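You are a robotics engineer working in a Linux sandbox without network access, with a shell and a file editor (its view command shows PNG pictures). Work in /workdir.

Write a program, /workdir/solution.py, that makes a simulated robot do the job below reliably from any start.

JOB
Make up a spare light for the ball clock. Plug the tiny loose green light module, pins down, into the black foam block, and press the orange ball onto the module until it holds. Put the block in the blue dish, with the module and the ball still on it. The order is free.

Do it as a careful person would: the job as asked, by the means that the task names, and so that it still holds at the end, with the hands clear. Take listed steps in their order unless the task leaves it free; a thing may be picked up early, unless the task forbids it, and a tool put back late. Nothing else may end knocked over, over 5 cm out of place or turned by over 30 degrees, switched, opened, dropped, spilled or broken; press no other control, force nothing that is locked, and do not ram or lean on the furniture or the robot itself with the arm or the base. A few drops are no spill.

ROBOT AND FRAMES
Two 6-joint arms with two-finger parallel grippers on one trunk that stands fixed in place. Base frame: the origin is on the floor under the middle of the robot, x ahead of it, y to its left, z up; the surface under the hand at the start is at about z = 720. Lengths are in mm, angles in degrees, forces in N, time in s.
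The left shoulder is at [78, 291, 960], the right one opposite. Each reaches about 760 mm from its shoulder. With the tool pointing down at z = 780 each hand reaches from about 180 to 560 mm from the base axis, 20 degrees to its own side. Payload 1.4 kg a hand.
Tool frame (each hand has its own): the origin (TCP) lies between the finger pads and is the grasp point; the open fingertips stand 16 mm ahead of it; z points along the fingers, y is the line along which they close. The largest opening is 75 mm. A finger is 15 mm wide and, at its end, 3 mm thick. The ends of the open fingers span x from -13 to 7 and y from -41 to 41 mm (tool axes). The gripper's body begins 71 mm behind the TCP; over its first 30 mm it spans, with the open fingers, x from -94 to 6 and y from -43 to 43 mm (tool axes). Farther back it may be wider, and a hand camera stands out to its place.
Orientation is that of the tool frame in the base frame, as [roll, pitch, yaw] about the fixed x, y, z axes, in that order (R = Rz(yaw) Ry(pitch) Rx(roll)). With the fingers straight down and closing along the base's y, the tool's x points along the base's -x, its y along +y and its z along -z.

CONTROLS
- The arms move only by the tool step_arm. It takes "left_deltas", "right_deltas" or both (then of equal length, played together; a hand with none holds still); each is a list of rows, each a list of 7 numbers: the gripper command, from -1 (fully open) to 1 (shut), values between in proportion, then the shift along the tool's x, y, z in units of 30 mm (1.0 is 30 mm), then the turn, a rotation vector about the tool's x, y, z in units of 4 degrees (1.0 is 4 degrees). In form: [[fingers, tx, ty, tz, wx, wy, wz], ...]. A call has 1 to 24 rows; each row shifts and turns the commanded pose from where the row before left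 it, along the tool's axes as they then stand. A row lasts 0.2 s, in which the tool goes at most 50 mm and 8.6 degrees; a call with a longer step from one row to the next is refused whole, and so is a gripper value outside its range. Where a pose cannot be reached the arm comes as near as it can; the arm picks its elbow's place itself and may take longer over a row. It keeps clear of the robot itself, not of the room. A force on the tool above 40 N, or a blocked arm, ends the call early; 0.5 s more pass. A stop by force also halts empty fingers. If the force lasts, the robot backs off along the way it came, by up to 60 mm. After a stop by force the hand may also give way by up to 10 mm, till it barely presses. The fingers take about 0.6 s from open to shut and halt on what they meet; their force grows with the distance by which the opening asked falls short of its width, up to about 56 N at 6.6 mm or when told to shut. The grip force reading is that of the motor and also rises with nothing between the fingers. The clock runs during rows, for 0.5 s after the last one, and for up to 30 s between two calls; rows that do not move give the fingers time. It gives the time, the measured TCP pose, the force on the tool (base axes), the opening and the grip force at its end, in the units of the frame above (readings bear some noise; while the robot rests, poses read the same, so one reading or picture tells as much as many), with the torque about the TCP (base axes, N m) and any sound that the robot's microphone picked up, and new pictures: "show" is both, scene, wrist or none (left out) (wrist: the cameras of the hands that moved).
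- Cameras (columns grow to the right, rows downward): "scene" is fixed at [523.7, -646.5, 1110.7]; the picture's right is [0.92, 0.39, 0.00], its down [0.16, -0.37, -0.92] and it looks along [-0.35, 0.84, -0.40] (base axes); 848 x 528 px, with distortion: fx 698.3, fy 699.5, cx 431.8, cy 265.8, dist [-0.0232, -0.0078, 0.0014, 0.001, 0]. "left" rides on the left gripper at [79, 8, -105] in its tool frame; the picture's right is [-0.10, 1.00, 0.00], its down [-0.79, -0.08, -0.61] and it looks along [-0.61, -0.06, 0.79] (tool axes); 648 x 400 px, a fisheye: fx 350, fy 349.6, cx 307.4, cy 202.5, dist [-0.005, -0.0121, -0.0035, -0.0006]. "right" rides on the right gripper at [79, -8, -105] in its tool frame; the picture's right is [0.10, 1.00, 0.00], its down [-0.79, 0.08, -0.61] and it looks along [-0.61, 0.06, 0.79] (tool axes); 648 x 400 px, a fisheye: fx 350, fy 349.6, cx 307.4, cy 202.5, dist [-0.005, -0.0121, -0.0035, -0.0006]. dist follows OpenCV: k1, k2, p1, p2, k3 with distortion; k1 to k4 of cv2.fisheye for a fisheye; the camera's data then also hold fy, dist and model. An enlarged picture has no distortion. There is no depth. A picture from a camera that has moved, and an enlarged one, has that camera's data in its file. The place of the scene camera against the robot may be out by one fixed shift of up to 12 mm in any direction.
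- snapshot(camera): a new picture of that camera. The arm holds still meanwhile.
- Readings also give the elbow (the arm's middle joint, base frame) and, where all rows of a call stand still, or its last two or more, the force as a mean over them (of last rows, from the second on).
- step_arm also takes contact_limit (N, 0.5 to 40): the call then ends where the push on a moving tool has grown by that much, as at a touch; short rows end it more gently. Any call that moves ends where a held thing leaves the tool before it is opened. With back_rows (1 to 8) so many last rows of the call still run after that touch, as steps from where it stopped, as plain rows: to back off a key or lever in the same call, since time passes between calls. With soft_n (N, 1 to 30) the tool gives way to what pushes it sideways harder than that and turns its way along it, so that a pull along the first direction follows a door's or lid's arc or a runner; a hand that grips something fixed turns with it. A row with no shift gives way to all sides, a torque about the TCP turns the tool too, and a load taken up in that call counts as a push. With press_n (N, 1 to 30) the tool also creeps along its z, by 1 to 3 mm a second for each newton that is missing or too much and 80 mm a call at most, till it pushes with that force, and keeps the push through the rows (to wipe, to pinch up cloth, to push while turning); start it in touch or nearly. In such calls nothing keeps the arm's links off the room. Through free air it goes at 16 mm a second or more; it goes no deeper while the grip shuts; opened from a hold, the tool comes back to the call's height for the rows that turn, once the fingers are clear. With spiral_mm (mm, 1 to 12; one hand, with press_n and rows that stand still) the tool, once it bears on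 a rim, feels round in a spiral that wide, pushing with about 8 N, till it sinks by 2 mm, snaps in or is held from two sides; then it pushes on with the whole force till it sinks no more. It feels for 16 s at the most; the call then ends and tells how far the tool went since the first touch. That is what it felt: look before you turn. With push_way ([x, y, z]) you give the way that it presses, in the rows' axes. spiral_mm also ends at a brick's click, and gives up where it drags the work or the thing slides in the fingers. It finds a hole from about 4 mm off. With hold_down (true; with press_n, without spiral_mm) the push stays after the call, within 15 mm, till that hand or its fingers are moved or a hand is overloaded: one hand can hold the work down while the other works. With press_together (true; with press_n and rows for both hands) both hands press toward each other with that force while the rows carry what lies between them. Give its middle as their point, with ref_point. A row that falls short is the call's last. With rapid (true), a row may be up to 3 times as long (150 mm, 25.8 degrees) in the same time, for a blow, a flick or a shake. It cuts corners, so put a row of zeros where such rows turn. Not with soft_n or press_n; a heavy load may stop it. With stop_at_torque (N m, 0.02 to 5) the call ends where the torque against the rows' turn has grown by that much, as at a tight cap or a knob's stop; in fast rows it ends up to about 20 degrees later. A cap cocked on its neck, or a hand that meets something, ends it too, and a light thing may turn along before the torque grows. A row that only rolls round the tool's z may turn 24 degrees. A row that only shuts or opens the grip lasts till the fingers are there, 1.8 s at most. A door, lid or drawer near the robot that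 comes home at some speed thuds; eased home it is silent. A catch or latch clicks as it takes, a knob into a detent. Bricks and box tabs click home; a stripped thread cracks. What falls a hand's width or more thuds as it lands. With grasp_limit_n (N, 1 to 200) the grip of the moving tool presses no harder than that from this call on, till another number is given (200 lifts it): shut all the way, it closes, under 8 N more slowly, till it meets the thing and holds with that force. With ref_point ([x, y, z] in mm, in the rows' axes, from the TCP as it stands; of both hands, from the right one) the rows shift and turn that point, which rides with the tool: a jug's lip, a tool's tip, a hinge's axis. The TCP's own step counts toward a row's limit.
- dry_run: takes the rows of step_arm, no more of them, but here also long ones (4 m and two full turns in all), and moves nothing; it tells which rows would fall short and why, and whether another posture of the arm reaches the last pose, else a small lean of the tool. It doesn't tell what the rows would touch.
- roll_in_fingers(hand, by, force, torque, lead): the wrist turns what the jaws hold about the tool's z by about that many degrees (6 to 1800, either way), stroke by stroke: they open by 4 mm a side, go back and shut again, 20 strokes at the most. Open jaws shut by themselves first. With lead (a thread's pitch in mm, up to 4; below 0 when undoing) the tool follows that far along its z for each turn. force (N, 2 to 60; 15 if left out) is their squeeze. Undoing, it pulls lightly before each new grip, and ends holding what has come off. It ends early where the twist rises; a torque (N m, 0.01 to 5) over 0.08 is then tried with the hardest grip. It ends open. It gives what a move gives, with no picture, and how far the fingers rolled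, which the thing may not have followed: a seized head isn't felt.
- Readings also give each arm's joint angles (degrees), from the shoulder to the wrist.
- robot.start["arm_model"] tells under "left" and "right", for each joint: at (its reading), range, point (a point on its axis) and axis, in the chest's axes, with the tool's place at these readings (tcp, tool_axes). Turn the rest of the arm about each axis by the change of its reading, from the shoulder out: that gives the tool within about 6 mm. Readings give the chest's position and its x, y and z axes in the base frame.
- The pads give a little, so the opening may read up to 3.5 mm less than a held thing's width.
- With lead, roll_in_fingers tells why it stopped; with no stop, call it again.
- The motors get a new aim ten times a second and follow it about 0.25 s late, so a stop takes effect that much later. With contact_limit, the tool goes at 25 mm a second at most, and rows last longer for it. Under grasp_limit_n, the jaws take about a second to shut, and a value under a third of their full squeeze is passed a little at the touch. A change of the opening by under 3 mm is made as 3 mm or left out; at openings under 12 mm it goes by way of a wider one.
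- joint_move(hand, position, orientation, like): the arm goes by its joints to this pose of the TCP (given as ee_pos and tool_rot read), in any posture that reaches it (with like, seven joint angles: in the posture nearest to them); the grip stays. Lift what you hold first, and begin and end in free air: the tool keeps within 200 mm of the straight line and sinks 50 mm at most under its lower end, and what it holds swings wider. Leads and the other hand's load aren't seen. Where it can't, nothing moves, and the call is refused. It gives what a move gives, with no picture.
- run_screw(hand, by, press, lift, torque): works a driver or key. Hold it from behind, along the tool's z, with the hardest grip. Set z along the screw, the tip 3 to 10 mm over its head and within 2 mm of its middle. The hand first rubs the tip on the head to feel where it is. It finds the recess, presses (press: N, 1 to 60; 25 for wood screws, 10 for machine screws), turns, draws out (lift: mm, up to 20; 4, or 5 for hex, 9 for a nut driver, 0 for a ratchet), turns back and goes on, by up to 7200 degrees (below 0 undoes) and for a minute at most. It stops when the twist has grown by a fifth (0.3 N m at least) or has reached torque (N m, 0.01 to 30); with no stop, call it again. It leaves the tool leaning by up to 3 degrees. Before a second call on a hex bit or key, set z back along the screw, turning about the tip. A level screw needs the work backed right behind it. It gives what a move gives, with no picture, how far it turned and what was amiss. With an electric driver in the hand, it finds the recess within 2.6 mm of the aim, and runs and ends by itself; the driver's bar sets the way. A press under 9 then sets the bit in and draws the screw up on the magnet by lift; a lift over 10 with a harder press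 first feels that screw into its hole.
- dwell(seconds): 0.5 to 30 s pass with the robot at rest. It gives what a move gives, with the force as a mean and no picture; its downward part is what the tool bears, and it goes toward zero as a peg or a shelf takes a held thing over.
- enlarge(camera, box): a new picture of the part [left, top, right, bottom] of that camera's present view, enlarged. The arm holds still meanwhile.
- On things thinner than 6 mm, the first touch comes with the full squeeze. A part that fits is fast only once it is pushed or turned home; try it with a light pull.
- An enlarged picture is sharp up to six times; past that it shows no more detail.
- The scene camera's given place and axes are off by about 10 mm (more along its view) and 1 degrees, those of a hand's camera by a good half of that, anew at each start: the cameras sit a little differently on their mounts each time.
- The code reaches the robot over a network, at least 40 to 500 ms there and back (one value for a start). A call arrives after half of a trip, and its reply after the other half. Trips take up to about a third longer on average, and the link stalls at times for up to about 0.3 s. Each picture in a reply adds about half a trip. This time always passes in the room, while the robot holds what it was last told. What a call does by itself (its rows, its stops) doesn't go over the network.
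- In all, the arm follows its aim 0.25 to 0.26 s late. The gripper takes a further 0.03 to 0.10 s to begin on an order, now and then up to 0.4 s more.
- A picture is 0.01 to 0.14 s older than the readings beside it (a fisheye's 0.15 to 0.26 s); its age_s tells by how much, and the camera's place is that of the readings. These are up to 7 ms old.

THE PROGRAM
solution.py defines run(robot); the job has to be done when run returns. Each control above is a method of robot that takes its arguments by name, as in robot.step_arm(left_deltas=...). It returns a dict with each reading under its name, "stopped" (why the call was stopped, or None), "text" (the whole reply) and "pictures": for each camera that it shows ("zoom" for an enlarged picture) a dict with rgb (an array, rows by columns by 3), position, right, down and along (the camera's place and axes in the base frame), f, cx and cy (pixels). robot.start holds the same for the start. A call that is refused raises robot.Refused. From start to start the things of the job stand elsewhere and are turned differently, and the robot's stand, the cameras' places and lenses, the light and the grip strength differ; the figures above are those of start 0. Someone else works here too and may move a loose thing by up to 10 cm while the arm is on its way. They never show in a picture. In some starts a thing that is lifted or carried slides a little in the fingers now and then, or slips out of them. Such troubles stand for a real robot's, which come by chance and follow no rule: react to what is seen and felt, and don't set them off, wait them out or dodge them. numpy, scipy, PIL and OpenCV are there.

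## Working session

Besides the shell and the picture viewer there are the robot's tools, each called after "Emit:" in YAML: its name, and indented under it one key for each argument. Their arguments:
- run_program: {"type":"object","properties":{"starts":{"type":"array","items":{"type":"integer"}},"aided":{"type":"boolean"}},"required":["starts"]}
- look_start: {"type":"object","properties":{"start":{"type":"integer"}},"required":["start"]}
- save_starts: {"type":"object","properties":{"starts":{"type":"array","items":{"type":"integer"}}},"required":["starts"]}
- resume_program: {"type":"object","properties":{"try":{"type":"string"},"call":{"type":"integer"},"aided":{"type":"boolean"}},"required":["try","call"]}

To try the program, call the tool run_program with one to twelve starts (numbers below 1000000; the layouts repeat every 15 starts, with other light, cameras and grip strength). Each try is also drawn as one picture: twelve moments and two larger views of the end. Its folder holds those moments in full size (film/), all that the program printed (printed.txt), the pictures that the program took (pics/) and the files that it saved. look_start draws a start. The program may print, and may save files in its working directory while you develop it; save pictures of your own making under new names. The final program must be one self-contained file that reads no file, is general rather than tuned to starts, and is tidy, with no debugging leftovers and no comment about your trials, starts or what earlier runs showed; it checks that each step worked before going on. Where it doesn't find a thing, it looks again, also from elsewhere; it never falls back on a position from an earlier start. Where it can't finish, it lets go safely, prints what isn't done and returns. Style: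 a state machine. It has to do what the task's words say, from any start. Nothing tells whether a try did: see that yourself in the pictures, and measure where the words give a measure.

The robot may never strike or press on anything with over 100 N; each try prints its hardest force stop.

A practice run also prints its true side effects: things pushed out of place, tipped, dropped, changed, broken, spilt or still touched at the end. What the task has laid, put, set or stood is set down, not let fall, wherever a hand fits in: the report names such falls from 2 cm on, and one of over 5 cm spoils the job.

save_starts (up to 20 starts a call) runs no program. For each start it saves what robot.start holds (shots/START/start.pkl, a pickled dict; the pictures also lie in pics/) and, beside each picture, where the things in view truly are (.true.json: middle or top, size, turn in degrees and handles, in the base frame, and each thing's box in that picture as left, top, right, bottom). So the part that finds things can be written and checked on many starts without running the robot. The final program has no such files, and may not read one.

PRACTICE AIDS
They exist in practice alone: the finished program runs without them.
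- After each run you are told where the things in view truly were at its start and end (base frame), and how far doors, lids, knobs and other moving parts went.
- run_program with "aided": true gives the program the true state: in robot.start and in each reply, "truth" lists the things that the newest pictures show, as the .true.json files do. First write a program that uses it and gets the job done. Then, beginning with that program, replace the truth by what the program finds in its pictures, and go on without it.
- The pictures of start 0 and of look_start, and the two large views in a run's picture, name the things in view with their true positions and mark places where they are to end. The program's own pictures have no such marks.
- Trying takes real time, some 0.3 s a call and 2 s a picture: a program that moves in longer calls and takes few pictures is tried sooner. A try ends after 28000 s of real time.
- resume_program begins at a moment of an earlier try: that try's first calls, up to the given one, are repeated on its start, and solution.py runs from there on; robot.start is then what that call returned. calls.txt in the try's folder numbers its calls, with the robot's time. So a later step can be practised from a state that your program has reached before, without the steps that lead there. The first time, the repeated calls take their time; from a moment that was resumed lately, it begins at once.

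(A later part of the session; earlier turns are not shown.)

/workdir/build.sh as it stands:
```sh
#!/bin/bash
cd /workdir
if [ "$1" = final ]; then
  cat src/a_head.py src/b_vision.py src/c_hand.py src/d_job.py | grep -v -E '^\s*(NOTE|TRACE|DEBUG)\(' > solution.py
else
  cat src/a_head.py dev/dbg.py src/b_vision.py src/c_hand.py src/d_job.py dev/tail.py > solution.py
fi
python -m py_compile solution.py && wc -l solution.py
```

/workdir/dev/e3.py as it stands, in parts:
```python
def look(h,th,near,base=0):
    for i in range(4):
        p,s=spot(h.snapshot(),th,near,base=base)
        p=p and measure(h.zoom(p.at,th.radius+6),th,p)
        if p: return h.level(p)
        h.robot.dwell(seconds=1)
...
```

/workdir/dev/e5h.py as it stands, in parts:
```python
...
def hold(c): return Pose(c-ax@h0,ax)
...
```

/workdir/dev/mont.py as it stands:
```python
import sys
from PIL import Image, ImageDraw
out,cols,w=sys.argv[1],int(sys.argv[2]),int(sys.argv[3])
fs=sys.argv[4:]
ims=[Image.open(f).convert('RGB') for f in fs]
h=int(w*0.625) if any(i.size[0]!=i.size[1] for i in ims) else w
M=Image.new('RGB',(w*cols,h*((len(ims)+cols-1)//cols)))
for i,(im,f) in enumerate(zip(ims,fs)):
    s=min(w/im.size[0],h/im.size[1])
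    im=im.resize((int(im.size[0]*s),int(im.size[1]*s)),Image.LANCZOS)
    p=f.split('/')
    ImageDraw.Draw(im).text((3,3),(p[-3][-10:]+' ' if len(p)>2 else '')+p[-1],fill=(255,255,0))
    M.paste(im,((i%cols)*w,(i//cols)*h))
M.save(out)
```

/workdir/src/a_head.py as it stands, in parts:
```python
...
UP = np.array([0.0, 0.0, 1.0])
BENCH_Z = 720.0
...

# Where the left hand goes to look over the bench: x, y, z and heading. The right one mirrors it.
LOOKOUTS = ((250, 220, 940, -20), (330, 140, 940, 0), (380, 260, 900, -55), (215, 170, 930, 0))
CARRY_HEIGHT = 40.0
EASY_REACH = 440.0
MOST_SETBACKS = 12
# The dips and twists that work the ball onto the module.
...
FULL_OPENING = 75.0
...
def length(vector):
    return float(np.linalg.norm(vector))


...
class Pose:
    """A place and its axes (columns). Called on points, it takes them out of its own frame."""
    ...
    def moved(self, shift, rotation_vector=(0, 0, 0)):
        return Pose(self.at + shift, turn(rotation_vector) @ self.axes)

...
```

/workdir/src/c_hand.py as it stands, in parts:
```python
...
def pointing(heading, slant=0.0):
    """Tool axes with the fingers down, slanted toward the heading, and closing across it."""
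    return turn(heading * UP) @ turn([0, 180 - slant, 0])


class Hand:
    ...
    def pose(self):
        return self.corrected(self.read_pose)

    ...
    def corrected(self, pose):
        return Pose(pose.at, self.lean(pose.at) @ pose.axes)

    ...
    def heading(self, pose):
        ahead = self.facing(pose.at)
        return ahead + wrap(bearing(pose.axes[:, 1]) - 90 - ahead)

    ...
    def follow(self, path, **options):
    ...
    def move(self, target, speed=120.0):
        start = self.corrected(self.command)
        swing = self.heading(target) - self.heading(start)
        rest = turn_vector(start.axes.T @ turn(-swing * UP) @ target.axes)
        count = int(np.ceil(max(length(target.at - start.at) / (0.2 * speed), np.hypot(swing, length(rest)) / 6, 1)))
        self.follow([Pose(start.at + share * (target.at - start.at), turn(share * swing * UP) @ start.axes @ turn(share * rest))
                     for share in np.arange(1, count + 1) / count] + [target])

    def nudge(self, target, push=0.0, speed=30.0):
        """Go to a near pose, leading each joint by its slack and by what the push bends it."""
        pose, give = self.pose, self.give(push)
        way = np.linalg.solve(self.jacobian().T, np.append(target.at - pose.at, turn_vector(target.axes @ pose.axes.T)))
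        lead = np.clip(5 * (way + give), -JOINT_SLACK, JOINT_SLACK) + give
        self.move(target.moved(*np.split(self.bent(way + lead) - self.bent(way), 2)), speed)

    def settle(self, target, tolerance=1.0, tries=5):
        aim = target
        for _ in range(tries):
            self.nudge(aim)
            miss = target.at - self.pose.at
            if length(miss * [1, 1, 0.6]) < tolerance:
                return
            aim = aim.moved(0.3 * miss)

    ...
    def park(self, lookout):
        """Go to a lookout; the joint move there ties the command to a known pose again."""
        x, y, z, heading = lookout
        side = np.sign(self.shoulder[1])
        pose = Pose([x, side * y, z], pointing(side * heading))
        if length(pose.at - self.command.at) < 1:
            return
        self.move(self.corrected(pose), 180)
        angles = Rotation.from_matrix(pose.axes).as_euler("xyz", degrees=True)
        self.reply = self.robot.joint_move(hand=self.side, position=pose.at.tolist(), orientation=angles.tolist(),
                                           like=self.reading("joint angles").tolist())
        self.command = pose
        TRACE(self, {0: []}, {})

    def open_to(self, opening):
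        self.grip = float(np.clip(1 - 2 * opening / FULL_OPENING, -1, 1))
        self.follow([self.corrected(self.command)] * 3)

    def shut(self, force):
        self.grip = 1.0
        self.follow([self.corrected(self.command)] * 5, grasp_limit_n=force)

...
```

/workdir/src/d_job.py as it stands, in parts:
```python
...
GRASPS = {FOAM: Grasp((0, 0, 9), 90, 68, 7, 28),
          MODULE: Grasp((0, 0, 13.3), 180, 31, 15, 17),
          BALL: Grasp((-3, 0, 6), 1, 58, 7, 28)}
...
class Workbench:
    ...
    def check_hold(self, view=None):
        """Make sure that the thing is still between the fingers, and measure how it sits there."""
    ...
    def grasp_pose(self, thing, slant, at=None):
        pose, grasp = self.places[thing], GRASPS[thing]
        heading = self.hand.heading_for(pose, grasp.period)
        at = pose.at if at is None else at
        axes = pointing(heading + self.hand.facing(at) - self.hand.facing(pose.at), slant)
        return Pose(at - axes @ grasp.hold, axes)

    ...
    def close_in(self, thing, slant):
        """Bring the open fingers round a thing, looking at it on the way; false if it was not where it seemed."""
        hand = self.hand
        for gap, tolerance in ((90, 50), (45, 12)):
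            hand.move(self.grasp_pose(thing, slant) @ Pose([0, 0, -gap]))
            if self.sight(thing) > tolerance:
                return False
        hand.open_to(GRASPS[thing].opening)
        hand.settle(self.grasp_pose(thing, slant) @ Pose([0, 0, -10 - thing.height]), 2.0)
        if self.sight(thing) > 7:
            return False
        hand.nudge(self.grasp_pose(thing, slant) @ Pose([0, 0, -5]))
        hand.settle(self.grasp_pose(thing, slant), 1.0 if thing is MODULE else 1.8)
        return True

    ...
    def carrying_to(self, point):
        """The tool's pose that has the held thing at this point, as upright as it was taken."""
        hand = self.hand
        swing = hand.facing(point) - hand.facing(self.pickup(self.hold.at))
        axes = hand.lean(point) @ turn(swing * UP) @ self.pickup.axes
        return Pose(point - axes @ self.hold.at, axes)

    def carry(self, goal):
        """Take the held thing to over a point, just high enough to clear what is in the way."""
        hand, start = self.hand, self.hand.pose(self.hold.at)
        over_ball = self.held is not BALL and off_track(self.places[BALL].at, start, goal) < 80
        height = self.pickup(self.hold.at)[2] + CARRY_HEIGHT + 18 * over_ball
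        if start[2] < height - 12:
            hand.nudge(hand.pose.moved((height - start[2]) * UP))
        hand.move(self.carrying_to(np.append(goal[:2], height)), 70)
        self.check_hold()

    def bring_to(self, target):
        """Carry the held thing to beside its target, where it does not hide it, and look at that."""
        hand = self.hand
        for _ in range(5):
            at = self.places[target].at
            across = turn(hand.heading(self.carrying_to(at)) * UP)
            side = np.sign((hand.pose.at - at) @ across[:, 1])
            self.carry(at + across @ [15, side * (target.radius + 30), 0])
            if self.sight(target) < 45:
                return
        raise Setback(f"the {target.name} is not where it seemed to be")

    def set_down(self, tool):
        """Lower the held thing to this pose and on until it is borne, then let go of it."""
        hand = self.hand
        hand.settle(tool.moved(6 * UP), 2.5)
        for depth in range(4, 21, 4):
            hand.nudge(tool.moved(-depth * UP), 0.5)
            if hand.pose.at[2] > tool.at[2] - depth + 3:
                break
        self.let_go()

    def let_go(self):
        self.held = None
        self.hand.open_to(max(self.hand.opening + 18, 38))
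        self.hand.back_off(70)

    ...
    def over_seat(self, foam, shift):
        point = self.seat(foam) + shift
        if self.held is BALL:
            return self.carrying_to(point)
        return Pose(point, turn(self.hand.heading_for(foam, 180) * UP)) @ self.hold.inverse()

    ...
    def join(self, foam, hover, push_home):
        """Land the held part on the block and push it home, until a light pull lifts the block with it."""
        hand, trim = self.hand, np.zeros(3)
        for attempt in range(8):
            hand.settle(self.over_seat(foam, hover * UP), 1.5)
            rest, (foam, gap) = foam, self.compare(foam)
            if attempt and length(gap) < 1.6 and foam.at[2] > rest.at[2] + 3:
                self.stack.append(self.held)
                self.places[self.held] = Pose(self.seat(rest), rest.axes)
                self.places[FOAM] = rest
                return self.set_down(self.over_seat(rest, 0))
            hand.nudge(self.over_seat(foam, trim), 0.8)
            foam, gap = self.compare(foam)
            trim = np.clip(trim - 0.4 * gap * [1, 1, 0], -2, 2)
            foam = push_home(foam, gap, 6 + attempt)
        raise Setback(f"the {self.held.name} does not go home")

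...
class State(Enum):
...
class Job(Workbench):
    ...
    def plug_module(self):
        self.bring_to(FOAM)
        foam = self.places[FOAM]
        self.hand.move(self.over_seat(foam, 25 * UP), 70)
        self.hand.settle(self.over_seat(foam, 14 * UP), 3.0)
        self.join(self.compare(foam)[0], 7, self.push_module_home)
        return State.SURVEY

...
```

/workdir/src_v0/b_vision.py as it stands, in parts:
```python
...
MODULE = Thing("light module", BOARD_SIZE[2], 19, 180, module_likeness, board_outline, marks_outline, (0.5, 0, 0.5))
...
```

View /workdir/runs/033_start2/film.png

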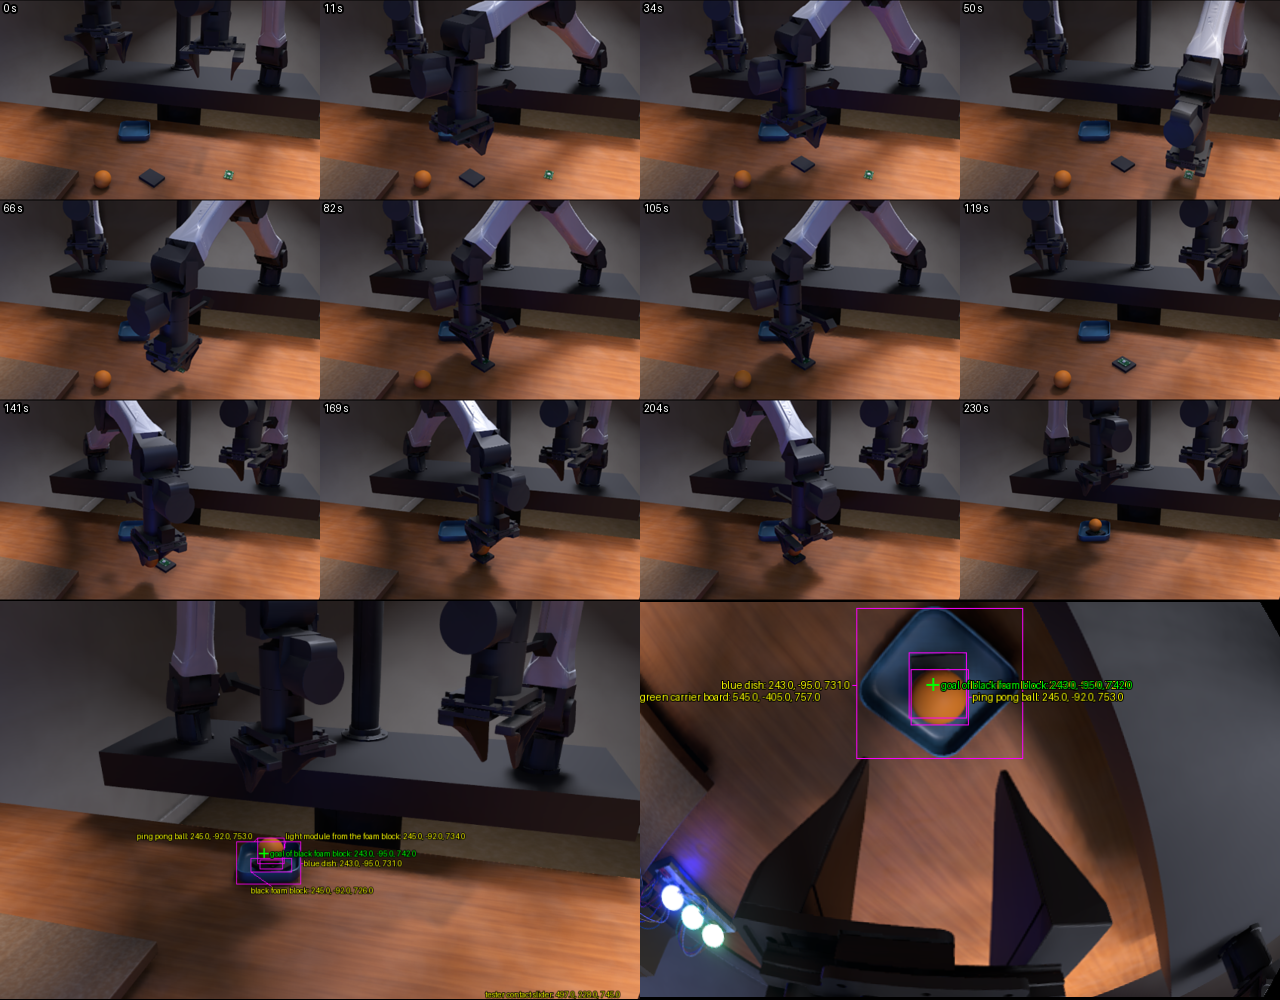

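```bash
cd /workdir; tail -16 runs/033_start1/trace.txt | cut -c1-220; echo; grep -v TRUE runs/033_start2/trace.txt | tail -32 | cut -c1-110; ls runs/033_start0/pics; python dev/mont.py /tmp/m.jpg 2 640 runs/033_start0/pics/00[5-9]*_left.png runs/033_start0/pics/0[01][0-9]_right.png runs/033_start0/pics/01*_scene.png
```

```text
 l t61.2 n2 at[335.3 162.6 736.4] lead[ 1.2 -1.1 -3.8] Fz1.7 w32.5 g0.1   
 l t62.1 n2 at[335.7 163.2 735.7] lead[ 2.  -0.4 -3.4] Fz2.7 w32.5 g0.1   
 l t63.1 n2 at[335.9 162.8 735.8] lead[ 2.  -1.  -3.5] Fz1.8 w32.5 g0.0   
 l t64.1 n2 at[335.9 162.8 735.8] lead[ 2.7 -0.7 -3.5] Fz0.7 w32.5 g0.0   
 l t66.6 n5 at[339.2 161.5 735.4] lead[-0.6  0.6 -3.1] Fz1.4 w19.2 g14.5 {'grasp_limit_n': 15}  
      TRUE light module [341.0, 163.0, 724.0] 77.0 0 [720.0, 728.0]
   fit7 light module sup 0.98 at [339.3 162.2 721.9] yaw -102.8 tilt 0.2
hold [ 0.7  0.  13.5] [ -0.6 180.   -0. ]
STATE PLUG_MODULE
 l t69.4 n9 at[337.5 162.  774.9] lead[ 4.5 -2.3  4.5] Fz-3.0 w19.2 g14.2   
      TRUE light module [339.0, 164.0, 763.0] 77.0 0 [759.0, 767.0]
 l t71.3 n10 at[320.8  63.4 777.9] lead[0. 0. 0.] Fz-0.4 w10.5 g0.1  stopped in row 8 (left hand): the held thing left the tool; the commanded pose is now the measured one 
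      TRUE light module [329.0, 92.0, 724.0] 66.0 0 [720.0, 728.0]
STATE RECOVER
 l t72.6 n3 at[321.2  63.5 778. ] lead[-0.4 -0.1 -0.1] Fz0.1 w38.1 g0.1   
 l t74.8 n8 at[321.4  65.7 847.2] lead[ 1.8 -2.   5.3] Fz-2.0 w38.1 g0.0   

slant 0
 r t196.9 n12 at[355.5  -2.5 850.3] lead[-0.8  1.2 -4.6] Fz-0.1 w56.6 g0.0   
   fit63 ball sup 0.96 at [344.    0.7 751.9] yaw 3.0 tilt 0.0
 r t198.6 n3 at[345.   -1.2 808.6] lead[-3.  -0.3 -5.7] Fz2.2 w56.6 g0.0   
   fit64 ball sup 0.99 at [343.6   1.4 751.4] yaw 4.8 tilt 0.0
 r t200.2 n3 at[345.   -1.2 808.6] lead[-3.  -0.3 -5.7] Fz0.7 w56.6 g0.1   
 r t201.9 n5 at[340.3  -1.4 787.9] lead[-2.1 -0.4 -5.7] Fz1.0 w56.6 g0.1   
   fit65 ball sup 1.00 at [343.4   1.5 751.3] yaw 6.0 tilt 0.0
 r t204.2 n6 at[341.7  -1.5 763. ] lead[-1.8 -2.4 -5.9] Fz2.4 w56.6 g0.1   
 r t205.2 n2 at[341.   -1.1 757.1] lead[-2.9 -1.3 -5. ] Fz1.6 w56.6 g0.0   
 r t208.0 n5 at[340.6  -1.4 755.7] lead[-2.5 -1.  -3.6] Fz1.5 w39.0 g8.4 {'grasp_limit_n': 7}  
   fit66 ball sup 1.00 at [343.    1.3 751.7] yaw -132.9 tilt 179.6
hold [-3.7  0.1  4. ] [-0.  0.  0.]
 r t209.9 n5 at[340.5  -1.4 755.7] lead[-2.4 -1.  -3.6] Fz1.4 w38.6 g16.4 {'grasp_limit_n': 20}  
STATE PUT_IN_DISH
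 r t212.5 n10 at[340.7  -2.8 793.1] lead[1.8 3.5 7.8] Fz-2.1 w38.6 g16.4   
 r t215.5 n12 at[ 328.6 -144.1  792.6] lead[0.8 0.3 3.1] Fz-0.9 w38.6 g16.9   
   fit67 ball sup 0.92 at [ 331.6 -142.4  788.8] yaw -149.6 tilt 178.8
hold [-3.5 -0.   3.7] [ 0. -0.  0.]
   fit68 dish sup 0.80 at [242.6 -85.  736.7] yaw 15.4 tilt 3.9
 r t218.8 n9 at[241.2 -89.9 792.8] lead[-0.9  2.3  2.9] Fz-1.6 w38.6 g15.7   
   fit69 ball sup 0.90 at [243.5 -87.1 788.7] yaw -130.4 tilt 178.9
hold [-3.7  0.1  4. ] [-0. -0.  0.]
 r t221.5 n9 at[238.8 -89.5 756.1] lead[-1.4 -0.6 -2.7] Fz3.0 w38.6 g16.3   
 r t222.7 n3 at[239.9 -90.1 755.2] lead[ -2.2  -1.  -12.4] Fz10.1 w38.6 g16.7   
 r t224.6 n3 at[239.4 -90.7 756.9] lead[ -1.7  -0.4 -14.1] Fz0.9 w56.6 g0.0   
 r t227.0 n9 at[242.1 -89.7 826.6] lead[0.5 1.7 3.8] Fz-2.4 w56.6 g0.0   
STATE CHECK
 r t228.9 n6 at[242.8 -89.7 875.8] lead[1.6 1.9 4.4] Fz-1.9 w56.6 g0.1   
   fit70 dish sup 0.91 at [241.3 -92.1 740.9] yaw 15.2 tilt 2.6
   fit71 ball sup 1.00 at [242.4 -88.9 753.4] yaw -3.2 tilt 0.0
check [ 1.1  3.2 12.5]
000_left.json
000_left.png
000_right.json
000_right.png
000_scene.json
000_scene.png
003_zoom.json
003_zoom.png
006_zoom.json
006_zoom.png
007_left.json
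007_left.png
009_right.json
009_right.png
010_scene.json
010_scene.png
```

View /tmp/m.jpg

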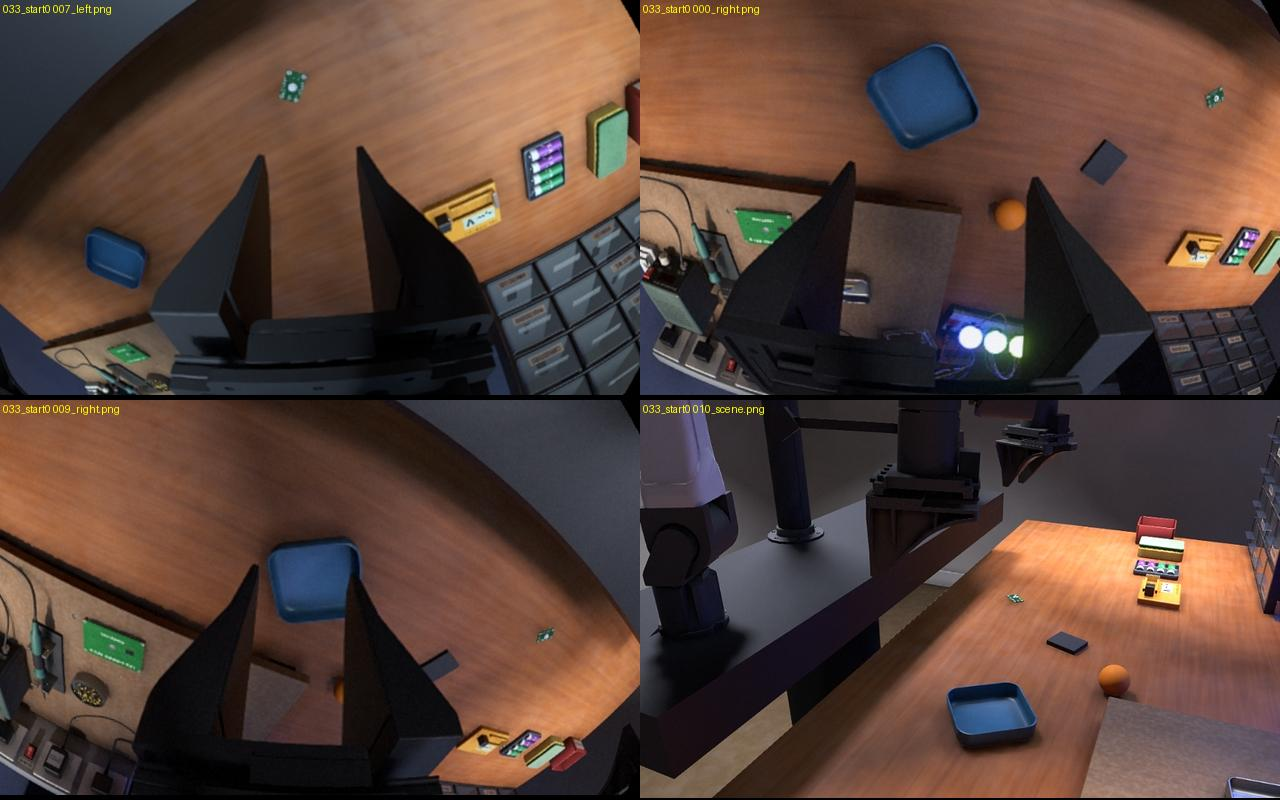

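```bash
cd /workdir; python dev/mont.py /tmp/m.jpg 3 440 runs/033_start2/fit_0{68,70,71,46,35,09}.jpg
```

```text
(no output)
```

View /tmp/m.jpg

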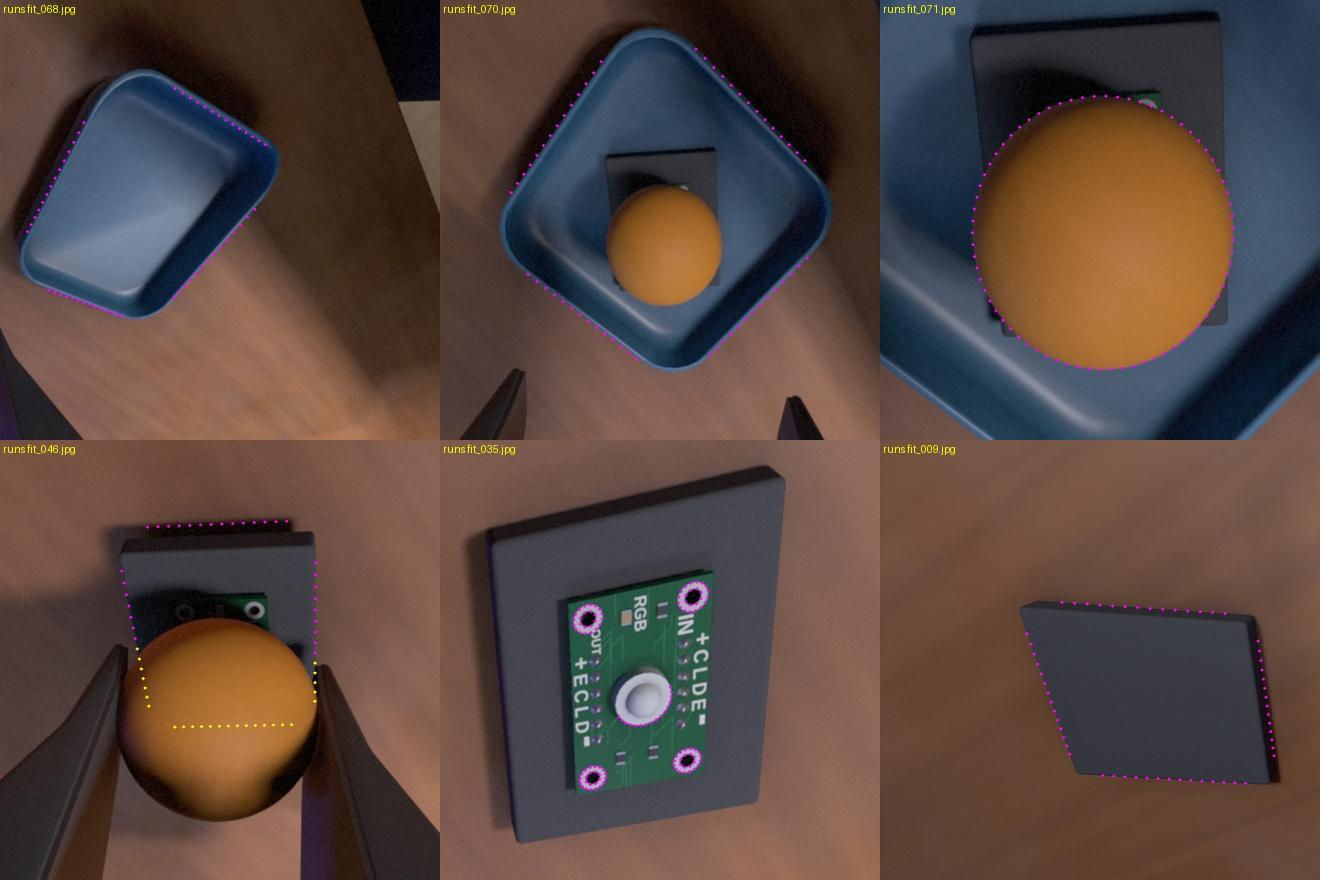

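```bash
cd /workdir; python - <<'EOF'
import re
def sub(path,a,b):
    s=open(path).read(); assert s.count(a)==1,(a,s.count(a)); open(path,'w').write(s.replace(a,b))
H,C,J='src/a_head.py','src/c_hand.py','src/d_job.py'
sub(H,'''x, y, z and heading. The right one mirrors it.
LOOKOUTS = ((250, 220, 940, -20), (330, 140, 940, 0), (380, 260, 900, -55), (215, 170, 930, 0))''',
'''x, y, z, heading and slant. The right one mirrors it.
LOOKOUTS = ((290, 180, 980, -20, 15), (300, 150, 950, 0, 0), (380, 240, 950, -55, 20), (250, 220, 940, -20, 0))''')
sub(C,'x, y, z, heading = lookout','x, y, z, heading, slant = lookout')
sub(C,'pointing(side * heading))','pointing(side * heading, slant))')
sub(C,'''    def settle(self, target, tolerance=1.0, tries=5):
        aim = target
        for _ in range(tries):
            self.nudge(aim)
            miss = target.at - self.pose.at
            if length(miss * [1, 1, 0.6]) < tolerance:
''','''    def settle(self, target, across, in_height):
        """Nudge the tool until it is within these distances of the target, or five times."""
        aim = target
        for _ in range(5):
            self.nudge(aim)
            miss = target.at - self.pose.at
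            if length(miss[:2]) < across and abs(miss[2]) < in_height:
''')
sub(C,'''    def open_to(self, opening):
        self.grip = float(np.clip(1 - 2 * opening / FULL_OPENING, -1, 1))
        self.follow([self.corrected(self.command)] * 3)
''','''    def stand(self, rows, **options):
        self.follow([self.corrected(self.command)] * rows, **options)

    def open_to(self, opening):
        self.grip = float(np.clip(1 - 2 * opening / FULL_OPENING, -1, 1))
        self.stand(3)
''')
sub(C,"self.follow([self.corrected(self.command)] * 5, grasp_limit_n=force)","self.stand(5, grasp_limit_n=force)")
sub(J,"-10 - thing.height]), 2.0)","-10 - thing.height]), 2, 3)")
sub(J,'''        hand.nudge(self.grasp_pose(thing, slant) @ Pose([0, 0, -5]))
        hand.settle(self.grasp_pose(thing, slant), 1.0 if thing is MODULE else 1.8)
''','''        hand.settle(self.grasp_pose(thing, slant) @ Pose([0, 0, -5]), 1.5, 3)
        hand.settle(self.grasp_pose(thing, slant), 2.5, 0.8 if thing is MODULE else 2)
''')
sub(J,'''        hand.move(self.carrying_to(np.append(goal[:2], height)), 70)
        self.check_hold()
''','''        hand.move(self.carrying_to(np.append(goal[:2], height)), 70)
''')
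sub(J,'''side * (target.radius + 30), 0])
''','''side * (target.radius + 30), 0])
            self.check_hold()
''')
sub(J,"hand.settle(tool.moved(6 * UP), 2.5)","hand.settle(tool.moved(8 * UP), 2.5, 4)")
sub(J,'''        for depth in range(4, 21, 4):
            hand.nudge(tool.moved(-depth * UP), 0.5)
            if hand.pose.at[2] > tool.at[2] - depth + 3:
                break
''','''        for depth in range(0, 21, 3):
            hand.nudge(tool.moved(-depth * UP), 0.5)
            if hand.pose.at[2] > tool.at[2] - depth + 2.5:
                break
''')
sub(J,'''        for attempt in range(8):
            hand.settle(self.over_seat(foam, hover * UP), 1.5)
''','''        for attempt in range(14):
            hand.settle(self.over_seat(foam, hover * UP), 1.5, 2)
''')
sub(J,"if attempt and length(gap) < 1.6 and foam.at[2] > rest.at[2] + 3:","if length(gap * [0.5, 0.5, 1]) < 2.5 and foam.at[2] > rest.at[2] + 3:")
sub(J,"trim - 0.4 * gap","trim - 0.3 * gap")
sub(J,"push_home(foam, gap, 6 + attempt)","push_home(foam, gap, 6 + attempt / 2)")
s=open(J).read().replace("14 * UP), 3.0)","14 * UP), 3, 4)"); open(J,'w').write(s)
sub(J,'''        self.let_go()
        return State.GIVE_UP
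''','''        """Put back whatever is still held, get clear and take a fresh look."""
        hand = self.hand
        hand.stand(10)
        if self.held and hand.opening > GRASPS[self.held].width:
            self.carry(self.pickup(self.hold.at))
            self.set_down(hand.corrected(self.pickup))
        elif hand.pose.at[2] < BENCH_Z + 120:
            self.let_go()
        return State.SURVEY
''')
sub(J,"self.hand.open_to(max(self.hand.opening + 18, 38))","self.hand.open_to(np.clip(self.hand.opening + 18, 38, 68))")
sub(H,"MOST_SETBACKS = 12","MOST_SETBACKS = 5")
EOF
./build.sh
```

```text
988 solution.py
```

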